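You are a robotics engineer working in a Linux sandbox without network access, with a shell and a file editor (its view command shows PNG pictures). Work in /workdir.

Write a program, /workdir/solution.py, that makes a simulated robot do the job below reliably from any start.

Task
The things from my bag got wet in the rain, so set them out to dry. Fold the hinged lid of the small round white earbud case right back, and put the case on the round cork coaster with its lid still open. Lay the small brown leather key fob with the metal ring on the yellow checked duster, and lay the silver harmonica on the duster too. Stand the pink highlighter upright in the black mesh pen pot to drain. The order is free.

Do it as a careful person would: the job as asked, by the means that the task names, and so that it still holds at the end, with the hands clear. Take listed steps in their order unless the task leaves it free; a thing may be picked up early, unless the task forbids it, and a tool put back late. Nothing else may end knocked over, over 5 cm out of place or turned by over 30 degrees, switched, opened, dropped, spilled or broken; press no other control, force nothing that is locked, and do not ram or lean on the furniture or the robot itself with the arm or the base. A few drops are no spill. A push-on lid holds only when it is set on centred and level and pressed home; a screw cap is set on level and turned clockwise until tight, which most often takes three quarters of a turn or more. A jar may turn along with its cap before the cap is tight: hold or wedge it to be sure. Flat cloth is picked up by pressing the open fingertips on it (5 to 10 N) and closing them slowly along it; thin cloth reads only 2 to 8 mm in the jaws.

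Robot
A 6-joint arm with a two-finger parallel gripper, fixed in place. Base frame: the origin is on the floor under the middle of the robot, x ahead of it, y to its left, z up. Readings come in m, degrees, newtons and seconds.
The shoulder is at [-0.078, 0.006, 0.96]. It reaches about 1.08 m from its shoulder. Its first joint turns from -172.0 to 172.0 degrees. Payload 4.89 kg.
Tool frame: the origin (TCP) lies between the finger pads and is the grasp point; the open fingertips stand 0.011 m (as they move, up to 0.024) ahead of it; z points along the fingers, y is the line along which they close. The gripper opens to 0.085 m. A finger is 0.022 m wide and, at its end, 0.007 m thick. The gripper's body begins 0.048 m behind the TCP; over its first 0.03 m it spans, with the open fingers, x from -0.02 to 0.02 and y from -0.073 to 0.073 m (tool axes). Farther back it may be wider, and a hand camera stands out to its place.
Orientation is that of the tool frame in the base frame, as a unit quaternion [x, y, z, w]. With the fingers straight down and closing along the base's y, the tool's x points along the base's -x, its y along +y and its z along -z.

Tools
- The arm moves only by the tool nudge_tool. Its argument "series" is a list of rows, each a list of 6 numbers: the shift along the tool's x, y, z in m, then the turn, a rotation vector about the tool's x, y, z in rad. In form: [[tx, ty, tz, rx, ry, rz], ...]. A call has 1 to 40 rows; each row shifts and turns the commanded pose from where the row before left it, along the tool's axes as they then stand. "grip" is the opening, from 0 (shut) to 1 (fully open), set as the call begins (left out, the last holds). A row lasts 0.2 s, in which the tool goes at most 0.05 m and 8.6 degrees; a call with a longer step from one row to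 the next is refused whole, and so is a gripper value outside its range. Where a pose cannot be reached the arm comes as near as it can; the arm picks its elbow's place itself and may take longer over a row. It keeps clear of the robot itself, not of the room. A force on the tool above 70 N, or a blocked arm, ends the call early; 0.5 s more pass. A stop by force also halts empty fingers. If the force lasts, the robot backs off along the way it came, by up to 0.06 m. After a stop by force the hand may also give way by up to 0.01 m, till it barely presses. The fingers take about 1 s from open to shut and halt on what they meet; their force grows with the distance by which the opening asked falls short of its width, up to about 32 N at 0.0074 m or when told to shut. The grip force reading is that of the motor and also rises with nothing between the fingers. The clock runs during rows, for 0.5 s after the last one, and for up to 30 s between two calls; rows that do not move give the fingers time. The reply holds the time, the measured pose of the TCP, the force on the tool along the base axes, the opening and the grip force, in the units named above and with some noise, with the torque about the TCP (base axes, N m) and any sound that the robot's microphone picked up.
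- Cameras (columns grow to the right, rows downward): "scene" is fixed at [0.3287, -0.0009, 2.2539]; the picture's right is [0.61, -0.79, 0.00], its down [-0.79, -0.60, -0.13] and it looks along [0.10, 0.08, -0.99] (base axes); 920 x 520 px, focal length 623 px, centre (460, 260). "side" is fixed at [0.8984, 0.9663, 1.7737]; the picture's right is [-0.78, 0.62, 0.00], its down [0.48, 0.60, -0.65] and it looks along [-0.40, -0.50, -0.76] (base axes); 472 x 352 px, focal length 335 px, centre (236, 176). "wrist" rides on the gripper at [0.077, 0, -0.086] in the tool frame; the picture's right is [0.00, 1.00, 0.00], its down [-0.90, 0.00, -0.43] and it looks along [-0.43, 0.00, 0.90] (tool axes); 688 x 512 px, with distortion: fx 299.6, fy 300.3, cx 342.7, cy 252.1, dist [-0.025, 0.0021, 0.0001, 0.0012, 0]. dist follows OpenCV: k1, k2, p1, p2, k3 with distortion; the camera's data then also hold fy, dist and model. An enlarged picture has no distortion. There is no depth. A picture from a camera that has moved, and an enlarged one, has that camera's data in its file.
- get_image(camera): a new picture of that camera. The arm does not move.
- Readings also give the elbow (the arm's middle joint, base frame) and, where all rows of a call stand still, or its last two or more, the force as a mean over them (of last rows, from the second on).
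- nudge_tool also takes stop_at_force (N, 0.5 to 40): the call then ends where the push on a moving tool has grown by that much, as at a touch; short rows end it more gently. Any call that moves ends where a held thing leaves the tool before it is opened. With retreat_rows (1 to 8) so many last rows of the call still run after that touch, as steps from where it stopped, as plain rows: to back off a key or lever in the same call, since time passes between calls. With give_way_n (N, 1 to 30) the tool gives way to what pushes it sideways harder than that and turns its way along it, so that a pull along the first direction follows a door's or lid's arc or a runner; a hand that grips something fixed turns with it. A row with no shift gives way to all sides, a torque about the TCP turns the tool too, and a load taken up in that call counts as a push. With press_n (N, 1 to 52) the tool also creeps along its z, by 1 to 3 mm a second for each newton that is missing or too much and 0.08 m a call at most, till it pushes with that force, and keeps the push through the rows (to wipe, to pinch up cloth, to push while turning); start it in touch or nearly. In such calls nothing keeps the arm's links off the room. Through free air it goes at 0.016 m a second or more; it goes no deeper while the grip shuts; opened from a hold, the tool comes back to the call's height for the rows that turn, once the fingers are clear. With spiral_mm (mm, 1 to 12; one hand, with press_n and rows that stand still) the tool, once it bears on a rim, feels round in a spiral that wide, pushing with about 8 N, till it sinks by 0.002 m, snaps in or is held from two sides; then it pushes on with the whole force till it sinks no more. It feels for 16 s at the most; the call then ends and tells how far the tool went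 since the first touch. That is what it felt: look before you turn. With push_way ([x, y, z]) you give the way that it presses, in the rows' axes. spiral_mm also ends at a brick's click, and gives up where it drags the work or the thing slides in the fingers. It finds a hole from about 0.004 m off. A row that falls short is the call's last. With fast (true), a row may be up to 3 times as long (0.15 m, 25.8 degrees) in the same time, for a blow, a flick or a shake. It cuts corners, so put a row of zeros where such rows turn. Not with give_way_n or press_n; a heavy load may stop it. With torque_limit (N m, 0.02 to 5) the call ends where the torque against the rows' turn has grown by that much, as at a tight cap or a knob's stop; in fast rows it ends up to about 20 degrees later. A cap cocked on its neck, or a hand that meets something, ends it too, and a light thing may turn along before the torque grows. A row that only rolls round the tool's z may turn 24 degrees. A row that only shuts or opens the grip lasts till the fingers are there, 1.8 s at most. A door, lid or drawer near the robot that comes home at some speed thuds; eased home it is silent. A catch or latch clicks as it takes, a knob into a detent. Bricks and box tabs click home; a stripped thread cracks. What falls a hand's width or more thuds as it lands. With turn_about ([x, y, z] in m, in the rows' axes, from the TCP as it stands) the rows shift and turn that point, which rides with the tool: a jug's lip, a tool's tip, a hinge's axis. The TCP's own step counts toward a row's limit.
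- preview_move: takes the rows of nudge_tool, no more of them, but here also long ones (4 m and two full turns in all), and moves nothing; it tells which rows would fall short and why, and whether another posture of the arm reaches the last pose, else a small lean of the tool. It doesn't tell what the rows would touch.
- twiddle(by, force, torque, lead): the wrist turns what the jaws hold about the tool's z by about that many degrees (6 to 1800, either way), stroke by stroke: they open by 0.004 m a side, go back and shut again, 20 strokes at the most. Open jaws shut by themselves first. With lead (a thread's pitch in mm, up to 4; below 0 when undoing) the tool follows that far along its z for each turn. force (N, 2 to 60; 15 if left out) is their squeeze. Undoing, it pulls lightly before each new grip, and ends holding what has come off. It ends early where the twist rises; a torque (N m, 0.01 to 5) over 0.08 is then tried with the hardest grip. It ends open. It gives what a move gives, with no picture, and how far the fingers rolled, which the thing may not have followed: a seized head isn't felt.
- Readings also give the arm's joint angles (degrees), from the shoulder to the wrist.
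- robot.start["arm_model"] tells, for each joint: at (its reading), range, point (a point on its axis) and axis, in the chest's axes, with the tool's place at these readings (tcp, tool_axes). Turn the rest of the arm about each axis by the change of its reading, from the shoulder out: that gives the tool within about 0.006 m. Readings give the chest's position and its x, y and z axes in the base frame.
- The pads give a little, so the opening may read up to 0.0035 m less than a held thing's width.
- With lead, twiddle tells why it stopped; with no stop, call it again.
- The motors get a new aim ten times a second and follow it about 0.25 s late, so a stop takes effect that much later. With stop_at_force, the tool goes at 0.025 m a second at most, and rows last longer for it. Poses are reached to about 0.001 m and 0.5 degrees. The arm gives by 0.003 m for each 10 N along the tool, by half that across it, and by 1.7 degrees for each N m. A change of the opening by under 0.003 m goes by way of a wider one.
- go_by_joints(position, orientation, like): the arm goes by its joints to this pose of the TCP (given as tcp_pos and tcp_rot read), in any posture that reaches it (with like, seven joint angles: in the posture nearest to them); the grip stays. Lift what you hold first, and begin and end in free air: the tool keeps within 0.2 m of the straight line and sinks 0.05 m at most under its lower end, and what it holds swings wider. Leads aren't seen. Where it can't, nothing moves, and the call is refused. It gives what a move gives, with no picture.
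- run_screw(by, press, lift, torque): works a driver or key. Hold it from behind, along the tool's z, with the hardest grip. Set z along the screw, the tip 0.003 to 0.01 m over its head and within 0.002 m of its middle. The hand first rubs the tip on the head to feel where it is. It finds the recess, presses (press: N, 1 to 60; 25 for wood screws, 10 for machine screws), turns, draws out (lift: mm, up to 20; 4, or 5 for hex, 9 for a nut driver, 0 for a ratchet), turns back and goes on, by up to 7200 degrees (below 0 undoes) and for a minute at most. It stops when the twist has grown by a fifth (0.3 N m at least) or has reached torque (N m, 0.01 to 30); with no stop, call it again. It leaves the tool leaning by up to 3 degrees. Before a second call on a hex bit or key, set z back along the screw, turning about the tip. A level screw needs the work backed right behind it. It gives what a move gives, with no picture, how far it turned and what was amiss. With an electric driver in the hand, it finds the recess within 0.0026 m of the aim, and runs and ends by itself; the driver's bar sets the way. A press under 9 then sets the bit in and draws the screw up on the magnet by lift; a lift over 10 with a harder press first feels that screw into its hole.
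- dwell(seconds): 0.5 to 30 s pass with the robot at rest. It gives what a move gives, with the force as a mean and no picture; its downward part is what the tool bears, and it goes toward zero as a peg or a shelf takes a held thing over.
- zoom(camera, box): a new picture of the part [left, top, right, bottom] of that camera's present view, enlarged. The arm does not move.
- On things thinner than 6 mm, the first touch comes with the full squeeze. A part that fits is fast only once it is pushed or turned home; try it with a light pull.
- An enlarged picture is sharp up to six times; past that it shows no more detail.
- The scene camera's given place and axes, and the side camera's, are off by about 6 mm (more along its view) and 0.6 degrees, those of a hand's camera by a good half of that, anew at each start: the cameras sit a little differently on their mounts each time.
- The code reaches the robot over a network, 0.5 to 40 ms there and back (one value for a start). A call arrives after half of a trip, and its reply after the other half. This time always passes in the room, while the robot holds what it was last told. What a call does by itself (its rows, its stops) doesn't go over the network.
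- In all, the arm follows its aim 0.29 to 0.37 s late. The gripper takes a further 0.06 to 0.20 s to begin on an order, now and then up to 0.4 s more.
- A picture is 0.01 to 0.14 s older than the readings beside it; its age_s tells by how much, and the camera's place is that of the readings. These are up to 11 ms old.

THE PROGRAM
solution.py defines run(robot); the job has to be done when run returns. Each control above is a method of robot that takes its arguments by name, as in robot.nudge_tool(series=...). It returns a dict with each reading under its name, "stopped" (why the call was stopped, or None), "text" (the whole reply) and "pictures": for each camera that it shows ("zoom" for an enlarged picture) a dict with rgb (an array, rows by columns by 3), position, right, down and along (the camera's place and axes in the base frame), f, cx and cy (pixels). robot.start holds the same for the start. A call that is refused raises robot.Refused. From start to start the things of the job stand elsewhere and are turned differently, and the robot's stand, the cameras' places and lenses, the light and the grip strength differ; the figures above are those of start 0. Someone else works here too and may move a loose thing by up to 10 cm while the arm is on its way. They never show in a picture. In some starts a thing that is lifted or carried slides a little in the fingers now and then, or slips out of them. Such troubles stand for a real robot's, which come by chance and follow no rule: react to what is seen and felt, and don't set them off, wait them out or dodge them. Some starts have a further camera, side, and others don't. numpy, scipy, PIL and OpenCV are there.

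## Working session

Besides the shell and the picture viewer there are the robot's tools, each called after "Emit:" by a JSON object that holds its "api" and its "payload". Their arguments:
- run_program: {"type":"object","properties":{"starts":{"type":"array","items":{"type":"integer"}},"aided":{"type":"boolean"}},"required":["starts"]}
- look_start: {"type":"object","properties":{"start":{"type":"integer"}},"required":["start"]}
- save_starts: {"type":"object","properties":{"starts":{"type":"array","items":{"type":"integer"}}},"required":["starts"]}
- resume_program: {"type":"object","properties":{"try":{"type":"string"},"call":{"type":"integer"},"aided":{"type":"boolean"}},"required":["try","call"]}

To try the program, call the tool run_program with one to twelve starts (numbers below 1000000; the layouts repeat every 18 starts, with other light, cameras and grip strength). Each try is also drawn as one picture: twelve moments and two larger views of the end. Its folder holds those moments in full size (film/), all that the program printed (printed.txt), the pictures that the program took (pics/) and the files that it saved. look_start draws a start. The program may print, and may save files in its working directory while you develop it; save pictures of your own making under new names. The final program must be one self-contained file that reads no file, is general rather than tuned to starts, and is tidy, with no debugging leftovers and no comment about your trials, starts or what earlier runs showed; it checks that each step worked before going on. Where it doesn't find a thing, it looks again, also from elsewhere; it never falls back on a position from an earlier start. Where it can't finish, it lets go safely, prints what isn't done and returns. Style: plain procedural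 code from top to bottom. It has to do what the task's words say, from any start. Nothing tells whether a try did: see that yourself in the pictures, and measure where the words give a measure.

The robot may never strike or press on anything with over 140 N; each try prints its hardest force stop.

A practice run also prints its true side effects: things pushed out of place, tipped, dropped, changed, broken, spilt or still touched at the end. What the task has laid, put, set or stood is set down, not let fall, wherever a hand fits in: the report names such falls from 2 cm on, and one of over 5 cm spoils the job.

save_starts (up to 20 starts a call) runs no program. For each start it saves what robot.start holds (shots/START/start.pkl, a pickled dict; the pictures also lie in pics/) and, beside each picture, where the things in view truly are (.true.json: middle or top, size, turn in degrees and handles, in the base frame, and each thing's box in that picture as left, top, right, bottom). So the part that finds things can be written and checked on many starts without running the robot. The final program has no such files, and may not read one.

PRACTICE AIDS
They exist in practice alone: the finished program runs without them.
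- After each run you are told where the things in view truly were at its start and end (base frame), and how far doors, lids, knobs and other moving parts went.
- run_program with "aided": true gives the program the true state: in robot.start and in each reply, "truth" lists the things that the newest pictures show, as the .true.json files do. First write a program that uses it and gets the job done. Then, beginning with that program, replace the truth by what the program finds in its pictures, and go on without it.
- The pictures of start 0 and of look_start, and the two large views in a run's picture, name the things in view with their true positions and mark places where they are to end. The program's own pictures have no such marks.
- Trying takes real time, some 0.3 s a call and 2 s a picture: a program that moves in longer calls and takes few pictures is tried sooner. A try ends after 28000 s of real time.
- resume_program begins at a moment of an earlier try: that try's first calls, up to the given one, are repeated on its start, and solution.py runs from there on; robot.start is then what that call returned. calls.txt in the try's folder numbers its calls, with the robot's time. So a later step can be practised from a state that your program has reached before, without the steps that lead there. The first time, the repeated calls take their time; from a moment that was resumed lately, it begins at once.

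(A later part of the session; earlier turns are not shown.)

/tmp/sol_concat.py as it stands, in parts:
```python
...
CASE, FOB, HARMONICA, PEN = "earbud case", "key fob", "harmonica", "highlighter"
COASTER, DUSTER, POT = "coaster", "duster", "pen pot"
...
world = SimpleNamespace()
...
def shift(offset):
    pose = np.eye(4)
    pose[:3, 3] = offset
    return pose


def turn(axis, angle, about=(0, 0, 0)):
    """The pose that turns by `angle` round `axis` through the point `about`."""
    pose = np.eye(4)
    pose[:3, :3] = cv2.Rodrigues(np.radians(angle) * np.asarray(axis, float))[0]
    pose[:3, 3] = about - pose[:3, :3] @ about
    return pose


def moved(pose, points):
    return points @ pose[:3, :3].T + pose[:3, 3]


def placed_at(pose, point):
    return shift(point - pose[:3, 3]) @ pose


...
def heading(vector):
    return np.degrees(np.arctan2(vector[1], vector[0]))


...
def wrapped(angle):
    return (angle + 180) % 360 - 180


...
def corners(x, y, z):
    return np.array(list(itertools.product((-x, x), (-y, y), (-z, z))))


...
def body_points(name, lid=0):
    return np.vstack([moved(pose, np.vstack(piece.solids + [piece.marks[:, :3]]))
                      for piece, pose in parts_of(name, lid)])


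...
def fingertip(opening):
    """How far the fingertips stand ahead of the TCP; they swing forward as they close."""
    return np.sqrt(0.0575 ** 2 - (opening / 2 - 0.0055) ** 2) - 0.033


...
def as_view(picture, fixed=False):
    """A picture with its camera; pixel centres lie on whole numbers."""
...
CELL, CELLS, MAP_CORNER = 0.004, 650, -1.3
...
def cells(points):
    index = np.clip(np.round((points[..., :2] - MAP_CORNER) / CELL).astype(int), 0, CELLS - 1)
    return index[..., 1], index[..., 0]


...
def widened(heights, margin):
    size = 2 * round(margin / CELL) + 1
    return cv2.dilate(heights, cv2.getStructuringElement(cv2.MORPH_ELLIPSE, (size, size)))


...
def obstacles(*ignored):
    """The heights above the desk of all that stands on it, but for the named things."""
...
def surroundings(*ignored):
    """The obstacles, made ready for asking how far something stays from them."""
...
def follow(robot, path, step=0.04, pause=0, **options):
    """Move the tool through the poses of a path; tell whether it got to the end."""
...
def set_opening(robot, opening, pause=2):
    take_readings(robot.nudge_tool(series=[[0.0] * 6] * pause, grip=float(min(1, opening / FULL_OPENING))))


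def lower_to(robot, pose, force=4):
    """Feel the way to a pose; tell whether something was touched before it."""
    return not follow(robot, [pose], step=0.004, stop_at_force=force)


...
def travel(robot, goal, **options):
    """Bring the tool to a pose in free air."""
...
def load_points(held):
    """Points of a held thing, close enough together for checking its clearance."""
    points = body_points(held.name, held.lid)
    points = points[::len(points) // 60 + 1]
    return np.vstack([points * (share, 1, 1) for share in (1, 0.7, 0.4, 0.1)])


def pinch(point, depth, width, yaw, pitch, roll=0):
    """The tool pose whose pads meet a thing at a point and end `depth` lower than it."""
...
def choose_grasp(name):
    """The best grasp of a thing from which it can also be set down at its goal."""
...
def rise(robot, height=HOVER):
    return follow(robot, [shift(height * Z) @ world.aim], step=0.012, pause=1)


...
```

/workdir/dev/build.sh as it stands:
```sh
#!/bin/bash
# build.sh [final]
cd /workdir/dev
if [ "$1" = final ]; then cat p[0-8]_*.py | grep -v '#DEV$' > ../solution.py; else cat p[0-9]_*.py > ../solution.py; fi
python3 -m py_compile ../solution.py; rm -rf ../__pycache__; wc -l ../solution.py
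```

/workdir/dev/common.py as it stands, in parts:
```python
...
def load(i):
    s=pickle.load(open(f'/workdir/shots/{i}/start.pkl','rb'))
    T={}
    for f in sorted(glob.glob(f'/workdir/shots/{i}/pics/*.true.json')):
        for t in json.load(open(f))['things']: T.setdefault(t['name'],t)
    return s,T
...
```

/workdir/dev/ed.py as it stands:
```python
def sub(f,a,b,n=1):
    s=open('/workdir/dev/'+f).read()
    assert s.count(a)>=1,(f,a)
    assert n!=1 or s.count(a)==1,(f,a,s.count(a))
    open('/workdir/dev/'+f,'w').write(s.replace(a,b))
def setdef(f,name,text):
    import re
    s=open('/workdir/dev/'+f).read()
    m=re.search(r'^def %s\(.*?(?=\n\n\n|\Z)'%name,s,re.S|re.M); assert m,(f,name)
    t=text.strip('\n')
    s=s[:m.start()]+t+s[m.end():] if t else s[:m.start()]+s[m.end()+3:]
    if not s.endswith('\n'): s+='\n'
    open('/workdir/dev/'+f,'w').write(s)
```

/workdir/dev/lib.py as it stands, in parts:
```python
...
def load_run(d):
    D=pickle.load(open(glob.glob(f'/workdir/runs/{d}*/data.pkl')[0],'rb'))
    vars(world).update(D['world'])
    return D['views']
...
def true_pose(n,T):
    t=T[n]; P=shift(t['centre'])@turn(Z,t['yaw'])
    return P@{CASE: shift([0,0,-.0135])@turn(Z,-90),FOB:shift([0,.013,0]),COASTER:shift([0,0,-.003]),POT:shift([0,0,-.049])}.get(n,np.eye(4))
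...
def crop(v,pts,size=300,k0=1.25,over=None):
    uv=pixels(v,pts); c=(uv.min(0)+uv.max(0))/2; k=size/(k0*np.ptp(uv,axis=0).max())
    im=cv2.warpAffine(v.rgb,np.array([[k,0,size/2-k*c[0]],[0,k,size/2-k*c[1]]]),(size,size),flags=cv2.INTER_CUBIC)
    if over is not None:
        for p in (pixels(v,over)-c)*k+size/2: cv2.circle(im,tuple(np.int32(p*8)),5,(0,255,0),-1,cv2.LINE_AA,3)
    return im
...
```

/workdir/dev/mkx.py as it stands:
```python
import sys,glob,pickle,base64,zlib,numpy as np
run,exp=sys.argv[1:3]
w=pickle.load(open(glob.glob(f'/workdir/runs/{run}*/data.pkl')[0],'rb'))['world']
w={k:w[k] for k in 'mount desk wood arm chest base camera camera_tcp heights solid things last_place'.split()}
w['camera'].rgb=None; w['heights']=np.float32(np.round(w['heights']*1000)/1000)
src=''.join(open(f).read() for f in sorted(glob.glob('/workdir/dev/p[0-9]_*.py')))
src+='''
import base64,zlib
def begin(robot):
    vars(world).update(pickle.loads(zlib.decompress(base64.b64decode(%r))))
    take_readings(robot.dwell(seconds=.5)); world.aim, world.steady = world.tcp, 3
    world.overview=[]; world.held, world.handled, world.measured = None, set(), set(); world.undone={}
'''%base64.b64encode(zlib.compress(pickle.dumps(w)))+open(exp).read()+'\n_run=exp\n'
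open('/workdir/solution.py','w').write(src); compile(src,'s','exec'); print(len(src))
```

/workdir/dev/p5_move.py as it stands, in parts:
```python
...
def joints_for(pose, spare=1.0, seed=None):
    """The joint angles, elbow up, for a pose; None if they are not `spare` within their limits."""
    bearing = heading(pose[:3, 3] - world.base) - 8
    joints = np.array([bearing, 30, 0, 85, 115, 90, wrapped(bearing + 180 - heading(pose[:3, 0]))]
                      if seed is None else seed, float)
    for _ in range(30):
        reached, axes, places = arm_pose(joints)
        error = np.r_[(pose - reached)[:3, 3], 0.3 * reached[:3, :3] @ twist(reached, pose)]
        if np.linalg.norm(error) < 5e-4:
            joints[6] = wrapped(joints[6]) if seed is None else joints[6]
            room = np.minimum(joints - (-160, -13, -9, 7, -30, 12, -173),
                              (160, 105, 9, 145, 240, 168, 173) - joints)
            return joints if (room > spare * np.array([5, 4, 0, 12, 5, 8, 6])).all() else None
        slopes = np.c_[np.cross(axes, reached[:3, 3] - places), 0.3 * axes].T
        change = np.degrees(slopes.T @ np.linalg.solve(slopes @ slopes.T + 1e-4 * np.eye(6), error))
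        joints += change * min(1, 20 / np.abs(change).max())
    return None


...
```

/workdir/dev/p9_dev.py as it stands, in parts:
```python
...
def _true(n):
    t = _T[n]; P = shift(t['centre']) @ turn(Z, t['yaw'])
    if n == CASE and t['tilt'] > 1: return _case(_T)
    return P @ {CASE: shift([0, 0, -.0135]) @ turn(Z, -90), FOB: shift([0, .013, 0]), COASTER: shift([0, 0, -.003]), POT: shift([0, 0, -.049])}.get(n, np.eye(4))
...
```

View /workdir/runs/017_start44/film.png

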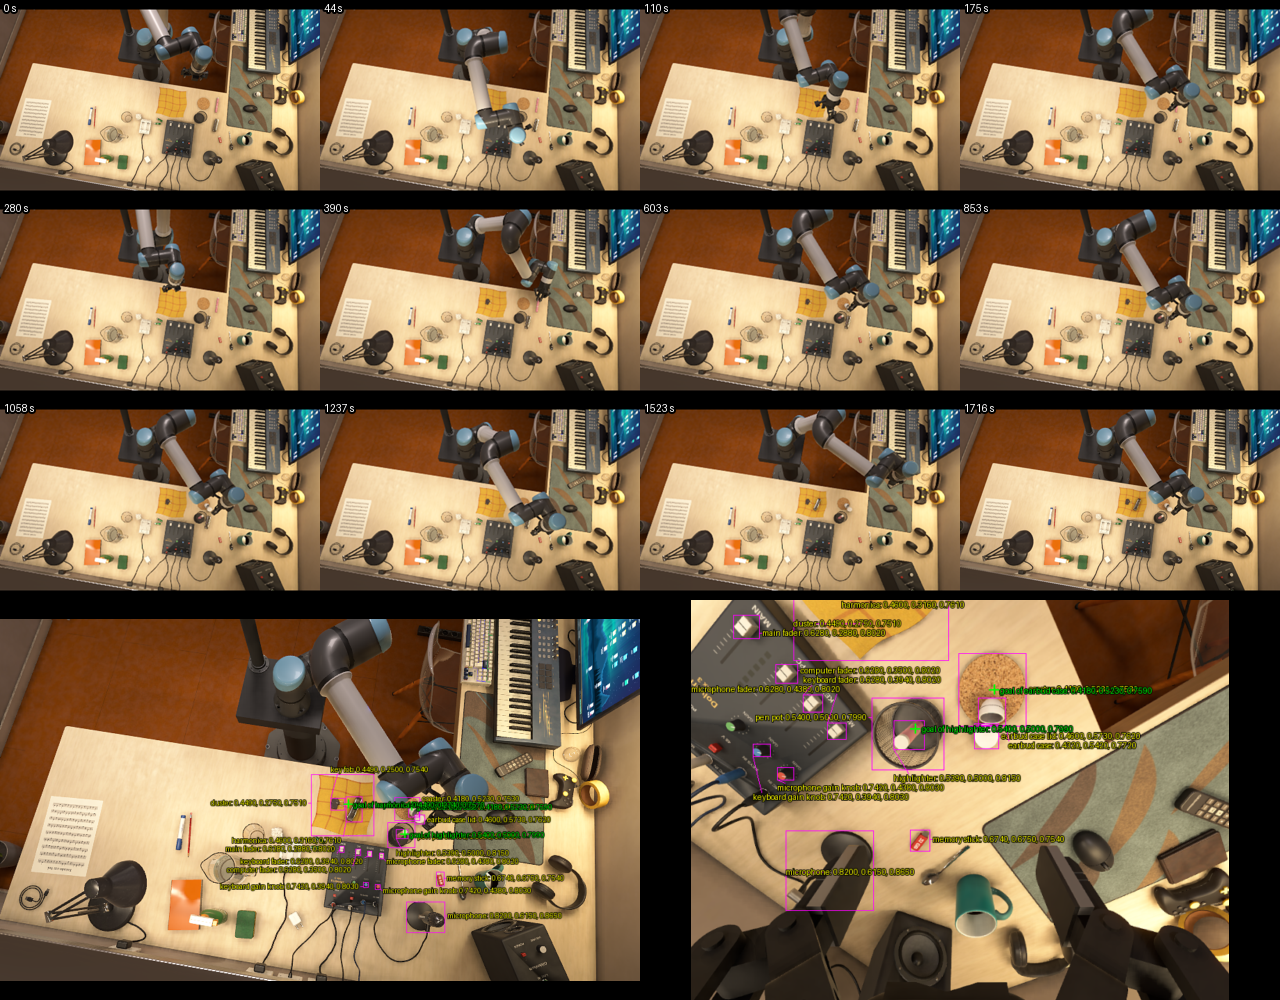

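```bash
cd /workdir/runs; grep -nE "harmonica|width|short" 017_start42/log.txt | grep -v " spot " | cut -c1-260 | sed -E 's/around [0-9.]+ //; s/colour [0-9.]+ //' | head -32; sed -n 175,186p 017_start42/calls.txt | cut -c1-250; grep -h "grasp harmonica" 01[0-7]*/log.txt | cut -c1-150 | head -30
```

```text
30:#175 205s fit harmonica [0.5412,0.6611,0.7603] -0.3176 lean 0 lid 0 score 0.71 ERR [1.2,1.1,0.3] -0.3 tilt 0
31:#175 205s grasp harmonica 1.923 [0.5172,0.6612,0.7777] z [0.0,0.0,-1.0] x [-1.0,0.0055,0.0] y [0.0055,1.0,0.0] [45.8,54.8,0.0,63.4,118.2,90.0,46.1] 0.02771
32:#178 211s fit harmonica [0.5426,0.6607,0.7603] -0.1613 lean 0 lid 0 score 0.71 ERR [2.6,0.7,0.3] -0.2 tilt 0
33:#180 215s fit harmonica [0.5481,0.6608,0.7603] -0.07979 lean 0 lid 0 score 0.79 ERR [8.1,0.8,0.3] -0.1 tilt 0
34:#182 219s width 0.0279
35:#183 220s TROUBLE harmonica the harmonica did not come up with the hand
37:#207 246s fit harmonica [0.5426,0.6605,0.7607] -3.381 lean 0 lid 0 score 0.71 ERR [1.6,0.5,0.7] -0.4 tilt 0
38:#207 246s grasp harmonica 2.286 [0.5306,0.6612,0.7781] z [0.0,0.0,-1.0] x [-0.9983,0.059,0.0] y [0.059,0.9983,0.0] [45.1,55.8,0.0,61.3,117.1,90.0,48.5] 0.01287
39:#210 253s fit harmonica [0.5436,0.6602,0.7607] -3.281 lean 0 lid 0 score 0.74 ERR [2.6,0.2,0.7] -0.3 tilt 0
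40:#212 257s fit harmonica [0.5435,0.6602,0.7607] -3.322 lean 0 lid 0 score 0.67 ERR [2.5,0.2,0.7] -0.3 tilt 0
41:#214 260s width 0.0276
42:#215 261s TROUBLE harmonica the harmonica did not come up with the hand
44:#239 288s fit harmonica [0.5405,0.6593,0.7603] 176.8 lean 0 lid 0 score 0.72 ERR [1.5,1.3,0.3] 179.8 tilt 0
45:#239 288s grasp harmonica 2.277 [0.5285,0.66,0.7777] z [-0.0,-0.0,-1.0] x [0.9985,-0.055,0.0] y [-0.055,-0.9985,0.0] [45.1,55.5,0.0,61.9,117.5,90.0,-131.7] 0.01494
46:#242 298s fit harmonica [0.5394,0.6589,0.7603] 177.3 lean 0 lid 0 score 0.78 ERR [0.4,0.9,0.3] -179.7 tilt 0
47:#244 303s fit harmonica [0.5382,0.6594,0.7603] 176.9 lean 0 lid 0 score 0.71 ERR [-0.8,1.4,0.3] 179.9 tilt 0
48:#246 306s width 0.0277
49:#247 307s place harmonica 3.75 [0.4912,0.2848,0.7801] z [0.0,0.0,-1.0] x [0.0004,-1.0,0.0] [18.4,24.8,0.0,121.0,145.7,90.0,-71.6]
52:#253 316s short stopped in row 3: the force on the tool changed by as much as was asked; the commanded pose now lies on the row's line, as far along as the tool got True 0.02012 0.4255 [0.4, 0.2, 1.7] []
55:#270 331s fit harmonica [0.4924,0.2741,0.7612] 90.07 lean 0 lid 0 score 0.73 ERR [2.4,0.1,0.2] -179.9 tilt 0
58:#274 349s short stopped in row 20: the force on the tool changed by as much as was asked; the commanded pose now lies on the row's line, as far along as the tool got True 0.008268 0.4563 [0.4, 0.3, 0.2] []
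61:#278 353s width 0.0458
65:#285 367s short stopped in row 5: the force on the tool changed by as much as was asked; the commanded pose now lies on the row's line, as far along as the tool got True 0.008493 0.3282 [1.2, 0.9, 1.9] []
71:#306 397s short stopped in row 20: the force on the tool changed by as much as was asked; the commanded pose now lies on the row's line, as far along as the tool got True 0.005133 0.3222 [0.2, 0.6, 1.2] []
74:#310 401s width 0.0169
80:#317 413s short stopped in row 11: the held thing left the tool; the commanded pose is now the measured one True 0.001587 0.2391 [0.7, 0.3, -0.4] ['heard: thud']
87:#351 453s width 0.0376
93:#360 466s short stopped in row 5: the force on the tool changed by as much as was asked; the commanded pose now lies on the row's line, as far along as the tool got True 0.01258 0.3748 [-0.1, 0.2, 0.2] []
100:#386 504s lid width 0.038
106:#410 548s width 0.0368
112:#419 558s short stopped in row 5: the force on the tool changed by as much as was asked; the commanded pose now lies on the row's line, as far along as the tool got True 0.0114 0.5087 [0.3, 0.3, 0.3] []
121:#446 601s width 0.0369
175 204.8 s zoom
176 206.9 s preview_move
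177 211.0 s nudge_tool
178 211.1 s zoom
179 215.4 s nudge_tool
180 215.5 s zoom
181 216.8 s nudge_tool
182 218.6 s nudge_tool
183 219.9 s nudge_tool
184 220.8 s nudge_tool
185 222.7 s nudge_tool
186 222.9 s preview_move
#175 205s grasp harmonica 1.923 [0.5172,0.6612,0.7777] z [0.0,0.0,-1.0] x [-1.0,0.0055,0.0] y [0.0055,1.0,0.0] [45.8,54.8,0.0,63.4,118.2,90.0,46.1] 0.
#207 246s grasp harmonica 2.286 [0.5306,0.6612,0.7781] z [0.0,0.0,-1.0] x [-0.9983,0.059,0.0] y [0.059,0.9983,0.0] [45.1,55.8,0.0,61.3,117.1,90.0,48.5
#239 288s grasp harmonica 2.277 [0.5285,0.66,0.7777] z [-0.0,-0.0,-1.0] x [0.9985,-0.055,0.0] y [-0.055,-0.9985,0.0] [45.1,55.5,0.0,61.9,117.5,90.0,-1
#175 197s grasp harmonica 9.246 [0.592,0.6273,0.7798] z [0.513,0.0372,-0.8576] x [0.843,-0.2102,0.4951] y [-0.1619,-0.9769,-0.1392] [46.2,54.3,0.0,77.
#1061 1257s grasp harmonica 11.55 [0.5912,0.5653,0.7808] z [-0.4938,0.0782,-0.866] x [-0.8554,0.1355,0.5] y [0.1564,0.9877,0.0] [30.9,62.3,0.0,46.5,85
#174 199s grasp harmonica 8.312 [0.5692,0.6792,0.7804] z [0.4275,0.2593,-0.866] x [0.7405,0.4491,0.5] y [0.5186,-0.855,0.0] [46.2,54.9,0.0,77.3,161.3,
#174 194s grasp harmonica 4.515 [0.6901,0.5337,0.7798] z [0.2515,-0.0611,-0.9659] x [-0.9386,0.2281,-0.2588] y [0.2362,0.9717,0.0] [34.2,55.0,0.0,67.1
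#175 197s grasp harmonica 7.515 [0.6686,0.4426,0.7803] z [-0.218,0.1937,-0.9565] x [-0.9453,0.2017,0.2563] y [0.2425,0.9601,0.1392] [20.9,50.2,0.0,71.
```

```bash
cd /workdir/dev && cat > x8.py <<'EOF'
def exp(robot):
    print({k:robot.start[k] for k in ('width','finger_force','wrist_force','tcp_pos')})
    for k in range(5):
        r=robot.nudge_tool(series=[[0,0,-.002,0,0,0]]*2)
        g=robot.get_image(camera="wrist")
        print({k:r[k] for k in ('width','finger_force','wrist_force','tcp_pos','stopped')},{k:_T[HARMONICA][k] for k in ('centre','tilt','yaw','size')})
EOF
python3 mkx.py 017_start42 x8.py
```

```text
156635
```

Emit:
{"api": "resume_program", "payload": {"try": "017_start42", "call": 182, "aided": true}}

```text
start 42: the program crashed; ended at 224 s after 9 calls; force stops 0; side effects: none; picture: runs/019_start42/film.png
truly, at the start (base frame, m): earbud case lid middle [0.303, 0.755, 0.796], turned to 29.7 degrees (shut 0.0, open 105.0); earbud case middle [0.308, 0.752, 0.767], turned 65.0 degrees; coaster middle [0.41, 0.527, 0.753], turned 117.0 degrees; key fob middle [0.491, 0.916, 0.756], turned -32.0 degrees; duster middle [0.449, 0.275, 0.751], its own corners [[0.338, 0.155, 0.751], [0.553, 0.16, 0.753], [0.551, 0.379, 0.753], [0.336, 0.375, 0.752]], 100% lying open; harmonica middle [0.54, 0.66, 0.76], turned 0.0 degrees; highlighter middle [0.4, 0.63, 0.758], turned 0.0 degrees; pen pot middle [0.624, 0.572, 0.799], turned 167.0 degrees
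truly, at the end (base frame, m): earbud case lid middle [0.303, 0.755, 0.796], turned to 29.7 degrees (shut 0.0, open 105.0); earbud case middle [0.308, 0.752, 0.767], turned 65.0 degrees; coaster middle [0.41, 0.527, 0.753], turned 117.0 degrees; key fob middle [0.491, 0.916, 0.756], turned -32.0 degrees; duster middle [0.449, 0.275, 0.751], its own corners [[0.338, 0.155, 0.751], [0.553, 0.16, 0.753], [0.551, 0.379, 0.753], [0.336, 0.375, 0.752]], 100% lying open; harmonica middle [0.54, 0.661, 0.76], turned -2.0 degrees; highlighter middle [0.4, 0.63, 0.758], turned 0.0 degrees; pen pot middle [0.624, 0.572, 0.799], turned 167.0 degrees; memory stick middle [0.674, 0.675, 0.754], turned 20.0 degrees; teaspoon middle [0.67, 0.755, 0.757], turned 10.0 degrees; mug middle [0.64, 0.85, 0.797], turned 150.0 degrees; microphone fader middle [0.628, 0.438, 0.802], slid to 0.0 (shut 0.0, open 0.06); computer mouse middle [0.4, 0.89, 0.772], turned 8.0 degrees; right mouse button middle [0.41, 0.913, 0.774], slid to -0.0 (shut 0.0, open 0.001); left mouse button middle [0.384, 0.91, 0.774], slid to -0.0 (shut 0.0, open 0.001); keyboard fader middle [0.628, 0.394, 0.802], slid to 0.0 (shut 0.0, open 0.06)
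truly, parts that move: earbud case lid turns from 0 (shut) to 105 (open) degrees: 29.7 at the start, 29.7 to 29.7 on the way, 29.7 at the end; G5 piano key turns from 0 (shut) to 3 (open) degrees: -0 at the start, -0 to -0 on the way, -0 at the end; F5 piano key turns from 0 (shut) to 3 (open) degrees: -0 at the start, -0 to -0 on the way, -0 at the end; A5 piano key turns from 0 (shut) to 3 (open) degrees: -0 at the start, -0 to -0 on the way, -0 at the end; B5 piano key turns from 0 (shut) to 3 (open) degrees: -0 at the start, -0 to -0 on the way, -0 at the end; E5 piano key turns from 0 (shut) to 3 (open) degrees: -0 at the start, -0 to -0 on the way, -0 at the end; D5 piano key turns from 0 (shut) to 3 (open) degrees: -0 at the start, -0 to -0 on the way, -0 at the end; C6 piano key turns from 0 (shut) to 3 (open) degrees: -0 at the start, -0 to -0 on the way, -0 at the end
{'width': 0.028, 'finger_force': 33.7, 'wrist_force': [0.3, 0.8, 0.1], 'tcp_pos': [0.5188, 0.6603, 0.7775]}
{'width': 0.028, 'finger_force': 33.6, 'wrist_force': [0.3, -0.2, -1.1], 'tcp_pos': [0.5199, 0.6605, 0.7806], 'stopped': None} {'centre': [0.541, 0.66, 0.763], 'tilt': 0, 'yaw': 0.0, 'size': [0.102, 0.028, 0.021]}
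{'width': 0.028, 'finger_force': 33.7, 'wrist_force': [-0.5, 0.2, -0.6], 'tcp_pos': [0.5189, 0.6603, 0.7845], 'stopped': None} {'centre': [0.54, 0.66, 0.768], 'tilt': 0, 'yaw': 0.0, 'size': [0.102, 0.028, 0.021]}
{'width': 0.028, 'finger_force': 33.6, 'wrist_force': [-1.1, -0.1, -0.3], 'tcp_pos': [0.5195, 0.6603, 0.7892], 'stopped': None} {'centre': [0.541, 0.66, 0.772], 'tilt': 0, 'yaw': 0.0, 'size': [0.102, 0.028, 0.021]}
{'width': 0.028, 'finger_force': 33.6, 'wrist_force': [-0.1, 0.9, -0.7], 'tcp_pos': [0.5198, 0.6601, 0.7938], 'stopped': None} {'centre': [0.541, 0.66, 0.777], 'tilt': 0, 'yaw': 0.0, 'size': [0.102, 0.028, 0.021]}
Traceback (most recent call last):
  File "solution.py", line 1581, in run
    try: _run(_Proxy(robot))
         ~~~~^^^^^^^^^^^^^^^
  File "solution.py", line 1598, in exp
    r=robot.nudge_tool(series=[[0,0,-.002,0,0,0]]*2)
  File "solution.py", line 1577, in call
    return s.note(getattr(s.r, k)(**kw))
           ~~~~~~^^^^^^^^^^^^^^^^^^^^^^^
  File "solution.py", line 1568, in note
    log("MOVED", n, _T[n]["centre"], _T[n].get("yaw"), t["centre"], t.get("yaw"), t.get("tilt"), "last seen", _T[n]["call"], "tcp", world.tcp[:3, 3])
                                                                                                                                    ^^^^^^^^^
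AttributeError: 'types.SimpleNamespace' object has no attribute 'tcp'

During handling of the above exception, another exception occurred:

Traceback (most recent call last):
  File "solution.py", line 1583, in run
    log("cpu", time.process_time(), "undone", world.undone, {n: (_T[n]["centre"], _T[n]["tilt"]) for n in GOALS if n in _T})
                                              ^^^^^^^^^^^^
AttributeError: 'types.SimpleNamespace' object has no attribute 'undone'
```

```bash
cd /workdir/dev && ./build.sh >/dev/null; ls ../shots/0 ../shots/0/pics; python3 -c "
import json;d=json.load(open('/workdir/shots/0/pics/000_scene.true.json'));print(type(d), d if isinstance(d,dict) and len(str(d))<300 else str(d)[:900])"; grep -h MOVED ../runs/0*/log.txt | grep -v earbud | cut -c1-140 | head -12
```

```text
../shots/0:
pics
start.pkl

../shots/0/pics:
000_scene.json
000_scene.png
000_scene.true.json
000_side.json
000_side.png
000_side.true.json
000_wrist.json
000_wrist.png
000_wrist.true.json
<class 'dict'> {'time_s': 0.0, 'things': [{'name': 'earbud case lid', 'centre': [0.311, 0.912, 0.796], 'handles': [[0.313, 0.93, 0.802]], 'moves': 'turns', 'axis': [0.99, -0.1, 0.0], 'pivot': [0.31, 0.899, 0.78], 'now': 29.7, 'shut_open': [0.0, 105.0], 'box': [143, 104, 160, 120]}, {'name': 'earbud case', 'centre': [0.312, 0.918, 0.767], 'size': [0.038, 0.038, 0.027], 'yaw': 174.0, 'tilt': 0, 'foot_top_z': [0.753, 0.78], 'box': [149, 106, 163, 121]}, {'name': 'coaster', 'centre': [0.347, 0.524, 0.753], 'size': [0.1, 0.1, 0.006], 'yaw': -7.0, 'tilt': 0, 'foot_top_z': [0.75, 0.756], 'box': [269, 180, 310, 221]}, {'name': 'key fob', 'centre': [0.509, 0.813, 0.756], 'size': [0.046, 0.053, 0.008], 'yaw': 179.0, 'tilt': 1, 'foot_top_z': [0.751, 0.76], 'box': [232, 74, 254, 92]}, {'name': 'duster',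 'centre': [0.449, 0.275, 0.751], 'corners': [[0.551, 0.379, 0.753], [0.336, 0.375, 0.752], [0.338, 0.155, 0.751]
#236 271s MOVED key fob [0.42, 0.72, 0.756] -4 [0.488, 0.729, 0.756] 17 2 last seen 235 tcp [0.4202,0.7278,0.8508]
#247 338s MOVED key fob [0.411, 0.76, 0.756] 44 [0.467, 0.802, 0.756] 57 1 last seen 246 tcp [0.4049,0.7683,0.8436]
#981 1244s MOVED desk lamp [0.97, -0.431, 0.978] -150 [0.976, -0.439, 0.986] -151 3 last seen 972 tcp [0.8474,-0.1667,1.0874]
#1454 1814s MOVED desk lamp [0.976, -0.439, 0.986] -151 [0.973, -0.43, 0.978] -151 0 last seen 984 tcp [0.8453,-0.1223,1.0871]
#1466 1824s MOVED desk lamp [0.973, -0.43, 0.978] -151 [0.985, -0.442, 0.982] -152 1 last seen 1457 tcp [0.8456,-0.166,1.0878]
#1466 1824s MOVED desk lamp cord [1.095, -0.384, 0.79] None [1.099, -0.39, 0.789] None None last seen 984 tcp [0.8456,-0.166,1.0878]
#257 378s MOVED highlighter [0.49, 0.583, 0.758] 179 [0.498, 0.676, 0.758] 164 162 last seen 256 tcp [0.4374,0.5843,0.8473]
#179 211s MOVED harmonica [0.574, 0.631, 0.76] -9 [0.56, 0.568, 0.76] -9 0 last seen 178 tcp [0.5922,0.627,0.8495]
#242 301s MOVED highlighter [0.43, 0.548, 0.758] 19 [0.502, 0.499, 0.758] 17 72 last seen 241 tcp [0.3885,0.5341,0.8461]
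#263 322s MOVED highlighter [0.55, 0.464, 0.815] 18 [0.565, 0.469, 0.813] 19 68 last seen 262 tcp [0.5385,0.4614,0.8615]
```

```bash
cd /workdir/dev && cat > t10.py <<'EOF'
exec(open('lib.py').read())
import json
load_run('017_start45'); world.failed_grasps=[]; world.held=None
def log(*a): LAST[:]=a
LAST=[]
def layout(k):
    T={}
    for f in glob.glob(f'/workdir/shots/{k}/pics/*.true.json'):
        T.update({t['name']:t for t in json.load(open(f))['things']})
    return T
du=world.things[DUSTER]
def setup(k):
    T=layout(k)
    if not all(n in T for n in (CASE,FOB,HARMONICA,PEN,COASTER,POT)): return False
    world.things={n:SimpleNamespace(pose=true_pose(n,T),lid=30*(n==CASE)) for n in (CASE,FOB,HARMONICA,PEN,COASTER,POT)}; world.things[DUSTER]=du
    return True
def displaced(n,rng):
    room=surroundings(n); p0=world.things[n].pose
    for _ in range(60):
        p=shift(turn(Z,rng.uniform(0,360))[:3,0]*rng.uniform(.05,.1))@p0@turn(Z,rng.uniform(-20,20))
        world.things[n].pose=p
        pts=moved(p,load_points(SimpleNamespace(name=n,lid=world.things[n].lid)))
        if (widened(obstacles(n),.008)[cells(pts)]>0).any() or not ndimage.binary_closing(world.solid,iterations=3)[cells(pts)].all(): continue
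        return True
    return False
if __name__=='__main__':
  names={'c':CASE,'f':FOB,'h':HARMONICA,'p':PEN}
  for n in [names[c] for c in sys.argv[1]]:
    bad=[];tot=0;t0=time.time();costs=[]
    for k in range(18):
        for j in range(int(sys.argv[2])):
            if not setup(k): continue
            rng=np.random.default_rng(100*k+j)
            if j and not displaced(n,rng): continue
            tot+=1; p=world.things[n].pose
            try: choose_grasp(n); costs.append(LAST[2])
            except (RuntimeError,LookupError): bad.append((k,j)); print('  ',n,k,j,p[:2,3],'yaw %.0f r %.3f pot %.3f'%(heading(p[:3,0]),np.linalg.norm((p[:3,3]-world.base)[:2]),np.linalg.norm((p-world.things[POT].pose)[:2,3])))
    print(n,len(bad),'/',tot,'%.1fs each'%((time.time()-t0)/tot),np.percentile(costs,[50,90,100]))
EOF
(timeout 560 python3 t10.py ch 5 > /tmp/a.txt &  timeout 560 python3 t10.py fp 5 > /tmp/b.txt; wait); cat /tmp/a.txt /tmp/b.txt
```

```text
   key fob 3 3 [0.3457 1.0091] yaw 102 r 1.049 pot 0.450
   key fob 6 2 [0.4852 1.0205] yaw -19 r 1.106 pot 0.470
   key fob 6 3 [0.52   0.9924] yaw -45 r 1.094 pot 0.433
   key fob 6 4 [0.5036 0.977 ] yaw -52 r 1.073 pot 0.423
   key fob 8 1 [0.5646 0.9371] yaw -99 r 1.064 pot 0.438
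   key fob 8 2 [0.5749 0.9665] yaw -96 r 1.095 pot 0.468
   key fob 9 2 [0.5433 0.9404] yaw -142 r 1.057 pot 0.392
   key fob 14 0 [0.3655 0.887 ] yaw 2 r 0.938 pot 0.324
key fob 8 / 85 3.8s each [ 1.5046  4.6474 11.3709]
   highlighter 16 3 [0.5069 0.5244] yaw 167 r 0.689 pot 0.234
highlighter 1 / 83 1.1s each [ 1.449   2.9913 10.2529]
```

```bash
cd /workdir/dev && export OMP_NUM_THREADS=1 OPENBLAS_NUM_THREADS=1; (timeout 500 python3 -u t10.py c 4 > /tmp/a.txt 2>&1 &  timeout 500 python3 -u t10.py h 5 > /tmp/b.txt 2>&1 ; wait); cat /tmp/a.txt /tmp/b.txt; python3 - <<'EOF'
import json,glob
for k in range(18):
    T={}
    for f in glob.glob(f'/workdir/shots/{k}/pics/*.true.json'): T.update({t['name']:t for t in json.load(open(f))['things']})
    print(k,*[(n[:4],*T[n]['centre'][:2],int(T[n]['yaw'])) if n in T else n+'?' for n in ('earbud case','key fob','harmonica','highlighter','pen pot','coaster')], T.get('computer mouse',{}).get('centre'))
EOF
```

```text
   earbud case 8 2 [0.3479 0.9882] yaw -120 r 1.029 pot 0.525
   earbud case 9 2 [0.3335 0.963 ] yaw -22 r 1.001 pot 0.506
   earbud case 9 3 [0.3428 0.9767] yaw -26 r 1.017 pot 0.511
earbud case 3 / 68 5.2s each [1.0034 2.9953 7.9686]
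   harmonica 1 0 [0.652 0.465] yaw 112 r 0.753 pot 0.109
   harmonica 3 0 [0.767 0.532] yaw -80 r 0.885 pot 0.189
   harmonica 3 2 [0.7255 0.5859] yaw -68 r 0.886 pot 0.124
   harmonica 3 3 [0.7071 0.5934] yaw -68 r 0.878 pot 0.104
   harmonica 3 4 [0.7377 0.5758] yaw -81 r 0.889 pot 0.139
   harmonica 5 1 [0.7369 0.5776] yaw 98 r 0.890 pot 0.235
   harmonica 11 0 [0.665 0.448] yaw 166 r 0.753 pot 0.113
   harmonica 14 3 [0.6378 0.6104] yaw 175 r 0.840 pot 0.076
   harmonica 15 4 [0.7797 0.5208] yaw -31 r 0.888 pot 0.198
harmonica 9 / 85 1.4s each [2.1627 4.8987 8.1953]
0 ('earb', 0.312, 0.918, 174) ('key ', 0.509, 0.813, 179) ('harm', 0.438, 0.471, 83) ('high', 0.443, 0.632, 84) ('pen ', 0.563, 0.548, 53) ('coas', 0.347, 0.524, -7) None
1 ('earb', 0.197, 0.653, 123) ('key ', 0.496, 0.847, -72) ('harm', 0.652, 0.465, 112) ('high', 0.394, 0.569, -172) ('pen ', 0.543, 0.462, 176) ('coas', 0.397, 0.353, 73) None
2 earbud case? ('key ', 0.411, 0.76, 44) ('harm', 0.705, 0.589, 134) ('high', 0.508, 0.601, 13) ('pen ', 0.572, 0.477, -88) ('coas', 0.434, 0.468, -151) None
3 ('earb', 0.197, 0.737, -143) ('key ', 0.343, 0.94, 90) ('harm', 0.767, 0.532, -80) ('high', 0.49, 0.583, 179) ('pen ', 0.623, 0.655, 146) ('coas', 0.48, 0.508, -91) None
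4 ('earb', 0.154, 0.789, 74) ('key ', 0.315, 0.77, -139) ('harm', 0.56, 0.631, 10) ('high', 0.441, 0.635, -101) ('pen ', 0.68, 0.583, 65) ('coas', 0.351, 0.476, 159) None
5 ('earb', 0.252, 0.783, -141) ('key ', 0.174, 0.75, -178) ('harm', 0.655, 0.537, 112) ('high', 0.483, 0.642, -164) ('pen ', 0.513, 0.506, -178) ('coas', 0.407, 0.521, 0) None
6 ('earb', 0.308, 0.752, 65) ('key ', 0.491, 0.916, -32) ('harm', 0.54, 0.66, 0) ('high', 0.4, 0.63, 0) ('pen ', 0.624, 0.572, 167) ('coas', 0.41, 0.527, 117) None
7 ('earb', 0.326, 0.756, -84) ('key ', 0.498, 0.831, -47) ('harm', 0.541, 0.542, 52) ('high', 0.452, 0.595, -109) ('pen ', 0.683, 0.511, -74) ('coas', 0.471, 0.402, 98) None
8 ('earb', 0.281, 0.927, -23) ('key ', 0.495, 0.905, -89) ('harm', 0.574, 0.631, -9) ('high', 0.412, 0.629, -3) ('pen ', 0.54, 0.5, 0) ('coas', 0.417, 0.523, 61) None
9 ('earb', 0.284, 0.916, 61) ('key ', 0.509, 0.861, -154) ('harm', 0.554, 0.672, -150) ('high', 0.476, 0.441, -158) ('pen ', 0.64, 0.561, -137) ('coas', 0.422, 0.549, -83) None
10 ('earb', 0.329, 0.729, -119) ('key ', 0.428, 0.736, 100) ('harm', 0.694, 0.534, 166) ('high', 0.43, 0.548, 19) ('pen ', 0.518, 0.443, 178) ('coas', 0.354, 0.413, 108) None
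11 ('earb', 0.324, 0.808, -23) ('key ', 0.307, 0.653, 28) ('harm', 0.665, 0.448, 166) ('high', 0.387, 0.546, 17) ('pen ', 0.553, 0.465, -4) ('coas', 0.38, 0.439, 150) None
12 ('earb', 0.283, 0.79, 169) ('key ', 0.389, 0.747, 26) ('harm', 0.608, 0.646, 132) ('high', 0.486, 0.584, -177) ('pen ', 0.657, 0.534, -69) ('coas', 0.407, 0.464, 168) None
13 ('earb', 0.254, 0.802, -31) ('key ', 0.456, 0.811, -51) ('harm', 0.589, 0.71, -62) ('high', 0.47, 0.674, -1) ('pen ', 0.598, 0.593, 178) ('coas', 0.422, 0.575, -90) None
14 ('earb', 0.303, 0.811, -168) ('key ', 0.366, 0.874, 2) ('harm', 0.714, 0.577, 168) ('high', 0.429, 0.644, -180) ('pen ', 0.617, 0.683, -145) ('coas', 0.43, 0.539, -135) None
15 ('earb', 0.37, 0.745, 96) ('key ', 0.273, 0.762, 154) ('harm', 0.733, 0.543, -45) ('high', 0.543, 0.67, 33) ('pen ', 0.584, 0.55, -40) ('coas', 0.417, 0.649, 175) None
16 ('earb', 0.196, 0.714, 40) ('key ', 0.42, 0.72, -4) ('harm', 0.426, 0.579, -13) ('high', 0.428, 0.532, -180) ('pen ', 0.737, 0.484, -176) ('coas', 0.525, 0.448, 0) None
17 ('earb', 0.363, 0.687, -27) ('key ', 0.301, 0.832, 44) ('harm', 0.431, 0.624, 170) ('high', 0.4, 0.58, 0) ('pen ', 0.571, 0.586, 95) ('coas', 0.446, 0.504, -3) None
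```

```bash
cd /workdir/dev && python3 - <<'EOF'
exec(open('t10.py').read().split("if __name__")[0])
ims=[]
for k,n in ((1,HARMONICA),(3,HARMONICA),(11,HARMONICA),(14,FOB),(15,HARMONICA),(3,FOB),(9,HARMONICA),(2,HARMONICA)):
    T=layout(k); print(k,T[n]['centre'],T[DUSTER]['centre'],T.get('mixer',{}).get('centre'))
    s=pickle.load(open(f'/workdir/shots/{k}/start.pkl','rb')); v=as_view(s['pictures']['scene'])
    ims.append(crop(v,T[n]['centre']+corners(.12,.12,0),320,1.1))
cv2.imwrite('/tmp/v.png',np.vstack([np.hstack(ims[:4]),np.hstack(ims[4:])])[...,::-1])
EOF
ls ../runs | tr '\n' ' '
```

```text
1 [0.652, 0.465, 0.76] [0.449, 0.175, 0.751] None
3 [0.767, 0.532, 0.76] [0.499, 0.275, 0.751] None
11 [0.665, 0.448, 0.76] [0.449, 0.175, 0.751] None
14 [0.366, 0.874, 0.756] [0.499, 0.325, 0.751] None
15 [0.733, 0.543, 0.76] [0.499, 0.275, 0.751] None
3 [0.343, 0.94, 0.756] [0.499, 0.275, 0.751] None
9 [0.554, 0.672, 0.76] [0.449, 0.275, 0.751] None
2 [0.705, 0.589, 0.76] [0.499, 0.275, 0.751] None
002_start16 003_start16 004_start18 004_start19 004_start20 004_start21 004_start22 004_start23 004_start24 004_start25 004_start26 005_start26 006_start34 007_start36 007_start37 007_start38 007_start39 007_start40 007_start41 008_start40 009_start40 010_start40 011_start40 012_start40 013_start40 014_start40 015_start40 016_start40 017_start42 017_start43 017_start44 017_start45 017_start46 017_start47 018_start40 019_start42 
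```

View /tmp/v.png

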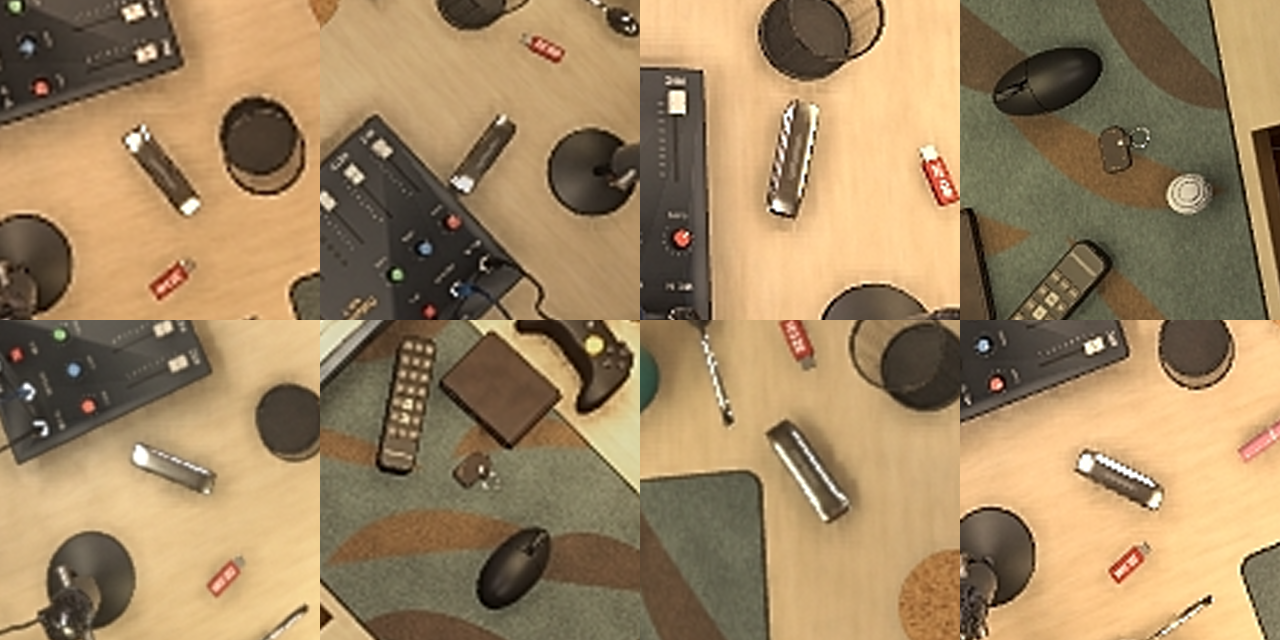

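```bash
cd /workdir/dev && python3 - <<'EOF'
from ed import *
sub('t10.py',"world.things[DUSTER]=du\n","""d=(np.array(T[DUSTER]['centre'])-(.449,.275,0))*(1,1,0)
    world.things[DUSTER]=SimpleNamespace(pose=shift(d)@du.pose,lid=0,outline=du.outline+d)
    world.heights,world.solid=[np.roll(a,np.round(d[1::-1]/CELL).astype(int),(0,1)) for a in H0]
""")
sub('t10.py',"du=world.things[DUSTER]\n","du=world.things[DUSTER]; H0=world.heights,world.solid\n")
sub('p5_move.py',"(-160, -13, -9, 7, -30, 12, -173)","(-160, -50, -9, 7, -30, 12, -173)")
sub('p5_move.py',"""(160, 105, 9, 145, 240, 168, 173) - joints)
            return joints if (room > spare * np.array([5, 4, 0, 12, 5, 8, 6])).all() else None""",
"""(160, 105, 9, 145, 240, 168, 173) - joints)
            return joints if (room > spare * np.array([5, 4, 0, 12, 5, 8, 6])).all() else None""")
EOF
python3 - <<'EOF'
import pickle
for k in range(18):
    s=pickle.load(open(f'/workdir/shots/{k}/start.pkl','rb')); print(k,s['joint angles'],s['tcp_pos'],s['chest position'])
EOF
export OMP_NUM_THREADS=1 OPENBLAS_NUM_THREADS=1; (timeout 550 python3 -u t10.py cp 5 > /tmp/a.txt 2>&1 &  timeout 550 python3 -u t10.py hf 5 > /tmp/b.txt 2>&1 ; wait); cat /tmp/a.txt /tmp/b.txt
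```

```text
0 [87.6, 1.9, 0.0, 98.7, 100.6, 90.0, 87.6] [-0.0531, 0.5042, 1.0708] [-0.0001, 0.0001, 0.9601]
1 [53.7, 4.0, 0.0, 91.3, 95.3, 90.0, 53.7] [0.2595, 0.4986, 1.1055] [0.0001, -0.0001, 0.9598]
2 [6.4, 7.4, 0.0, 91.6, 98.9, 90.0, 6.4] [0.5834, 0.1938, 1.0784] [-0.0, 0.0, 0.96]
3 [62.3, 8.2, 0.0, 89.2, 97.4, 90.0, 62.3] [0.1971, 0.5483, 1.0886] [0.0, -0.0002, 0.96]
4 [36.3, -2.2, 0.0, 99.1, 96.9, 90.0, 36.3] [0.3617, 0.388, 1.0956] [-0.0001, -0.0001, 0.9601]
5 [81.3, 7.3, 0.0, 81.8, 89.2, 90.0, 81.3] [0.0104, 0.5603, 1.1455] [0.0, 0.0002, 0.96]
6 [37.4, 0.8, 0.0, 99.1, 100.0, 90.0, 37.4] [0.3693, 0.4055, 1.0751] [-0.0002, -0.0001, 0.9599]
7 [52.8, -5.9, 0.0, 96.3, 90.5, 90.0, 52.8] [0.2243, 0.4382, 1.1376] [0.0, -0.0, 0.9598]
8 [78.8, 7.5, 0.0, 80.6, 88.1, 90.0, 78.8] [0.035, 0.5629, 1.1523] [-0.0001, -0.0001, 0.96]
9 [73.4, 3.4, 0.0, 84.0, 87.4, 90.0, 73.4] [0.0787, 0.5334, 1.1601] [-0.0002, 0.0002, 0.9602]
10 [-6.7, -1.7, 0.0, 93.4, 91.8, 89.9, -6.6] [0.5517, 0.078, 1.1314] [0.0, -0.0001, 0.9602]
11 [59.3, 15.7, 0.0, 80.6, 96.3, 90.0, 59.3] [0.2531, 0.5886, 1.0837] [-0.0, 0.0001, 0.9601]
12 [59.2, 3.4, 0.0, 82.8, 86.2, 90.0, 59.2] [0.209, 0.5124, 1.1681] [-0.0001, 0.0002, 0.9601]
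13 [48.8, -1.4, 0.0, 91.5, 90.1, 90.0, 48.7] [0.2767, 0.4504, 1.1421] [-0.0001, 0.0001, 0.9599]
14 [83.2, -1.5, 0.0, 99.3, 97.9, 90.0, 83.2] [-0.0167, 0.49, 1.0893] [0.0001, 0.0001, 0.96]
15 [37.1, 2.0, 0.0, 97.3, 99.2, 90.0, 37.1] [0.379, 0.4094, 1.0798] [0.0001, -0.0, 0.9602]
16 [-0.2, 8.9, 0.0, 80.2, 89.1, 90.0, -0.2] [0.6183, 0.1319, 1.144] [0.0001, -0.0001, 0.96]
17 [-6.7, -0.4, 0.0, 101.3, 100.8, 90.0, -6.6] [0.5544, 0.0772, 1.0689] [-0.0001, 0.0, 0.96]
   earbud case 8 2 [0.3479 0.9882] yaw -120 r 1.029 pot 0.525
   earbud case 9 2 [0.3335 0.963 ] yaw -22 r 1.001 pot 0.506
   earbud case 9 3 [0.3428 0.9767] yaw -26 r 1.017 pot 0.511
earbud case 3 / 85 6.0s each [1.0031 4.2328 7.9686]
   harmonica 3 1 [0.7854 0.5875] yaw -83 r 0.933 pot 0.176
   harmonica 5 1 [0.7369 0.5776] yaw 98 r 0.890 pot 0.235
   harmonica 11 1 [0.7318 0.4219] yaw 151 r 0.793 pot 0.184
   harmonica 15 1 [0.8228 0.5264] yaw -45 r 0.927 pot 0.240
harmonica 4 / 85 1.4s each [2.3394 4.1318 8.1953]
   key fob 1 1 [0.5721 0.8274] yaw -61 r 0.973 pot 0.367
   key fob 3 0 [0.33 0.94] yaw 90 r 0.978 pot 0.409
   key fob 3 1 [0.3724 0.9702] yaw 71 r 1.019 pot 0.403
   key fob 3 3 [0.3803 0.9948] yaw 76 r 1.045 pot 0.418
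   key fob 6 2 [0.4852 1.0205] yaw -19 r 1.106 pot 0.470
   key fob 6 3 [0.52   0.9924] yaw -45 r 1.094 pot 0.433
   key fob 6 4 [0.5036 0.977 ] yaw -52 r 1.073 pot 0.423
   key fob 7 1 [0.5666 0.8686] yaw -30 r 1.005 pot 0.376
   key fob 8 1 [0.5646 0.9371] yaw -99 r 1.064 pot 0.438
   key fob 8 2 [0.5749 0.9665] yaw -96 r 1.095 pot 0.468
   key fob 9 2 [0.5433 0.9404] yaw -142 r 1.057 pot 0.392
key fob 11 / 85 4.1s each [1.4749 4.7554 6.8277]
```

```bash
cd /workdir/dev && grep -h "grasp key" ../runs/007_start39/log.txt | cut -c1-220; cat > x9.py <<'EOF'
def exp(robot):
    begin(robot); world.failed_grasps=[]
    def tr():
        robot.get_image(camera="wrist"); world.things[FOB]=SimpleNamespace(pose=_true(FOB),lid=0); return world.things[FOB].pose
    robot.get_image(camera="scene")
    for n in (CASE,FOB,PEN,HARMONICA): world.things[n]=SimpleNamespace(pose=_true(n),lid=30)
    home=_true(FOB); first=True
    for skew in (90,80,100,70,110,60,120,50,130,40,140,30,150):
        P=world.things[FOB].pose
        way=turn(Z,skew)[:3,0]; pts=body_points(FOB); s=pts@way
        a,b=pts[s<s.min()+.001].mean(0),pts[s>s.max()-.001].mean(0); w=np.ptp(s)
        c=moved(P,(a+b)/2*(1,1,0)); yaw=heading(P[:3,0])+skew+90
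        yaw=min((yaw,yaw+180),key=lambda y:abs(wrapped(y-230)))
        tool=pinch(c,.003,w,yaw,0); opening=.064
        if first: travel(robot,shift(.07*Z)@tool,grip=opening/.085); first=False
        follow(robot,[shift(.03*Z)@tool,shift(.008*Z)@tool],grip=opening/.085,pause=1)
        swing=fingertip(w)-fingertip(opening)
        t=lower_to(robot,shift(-(swing+.006)*Z)@tool,3); rise(robot,swing+.001)
        set_opening(robot,w+.005,1); set_opening(robot,0,3); w0=world.width; g=world.aim
        P1=tr(); rise(robot,.03); robot.get_image(camera="wrist")
        log('SK',skew,'w %.1f off %.1f'%(w*1000,np.cross(b-a,way)[2]*1000),t,w0,world.width,'turned %.0f'%wrapped(heading(P1[:3,0])-heading(P[:3,0])),_T[FOB]['centre'][2],_T[FOB]['tilt'])
        g=home@np.linalg.inv(placed_at(P1,np.r_[P1[:2,3],home[2,3]]))@g
        follow(robot,[shift(.02*Z)@g,shift(.001*Z)@g],step=.015,pause=1); set_opening(robot,.066,3); rise(robot,.03); tr()
EOF
python3 mkx.py 017_start47 x9.py
```

```text
#219 308s grasp key fob 11.71 [0.3238,0.9354,0.7782] z [0.5531,0.3766,-0.7431] x [0.6143,0.4182,0.6691] y [0.5628,-0.8266,0.0] [72.2,74.6,0.0,41.5,151.5,114.3,-149.9] 0.002677
156873
```

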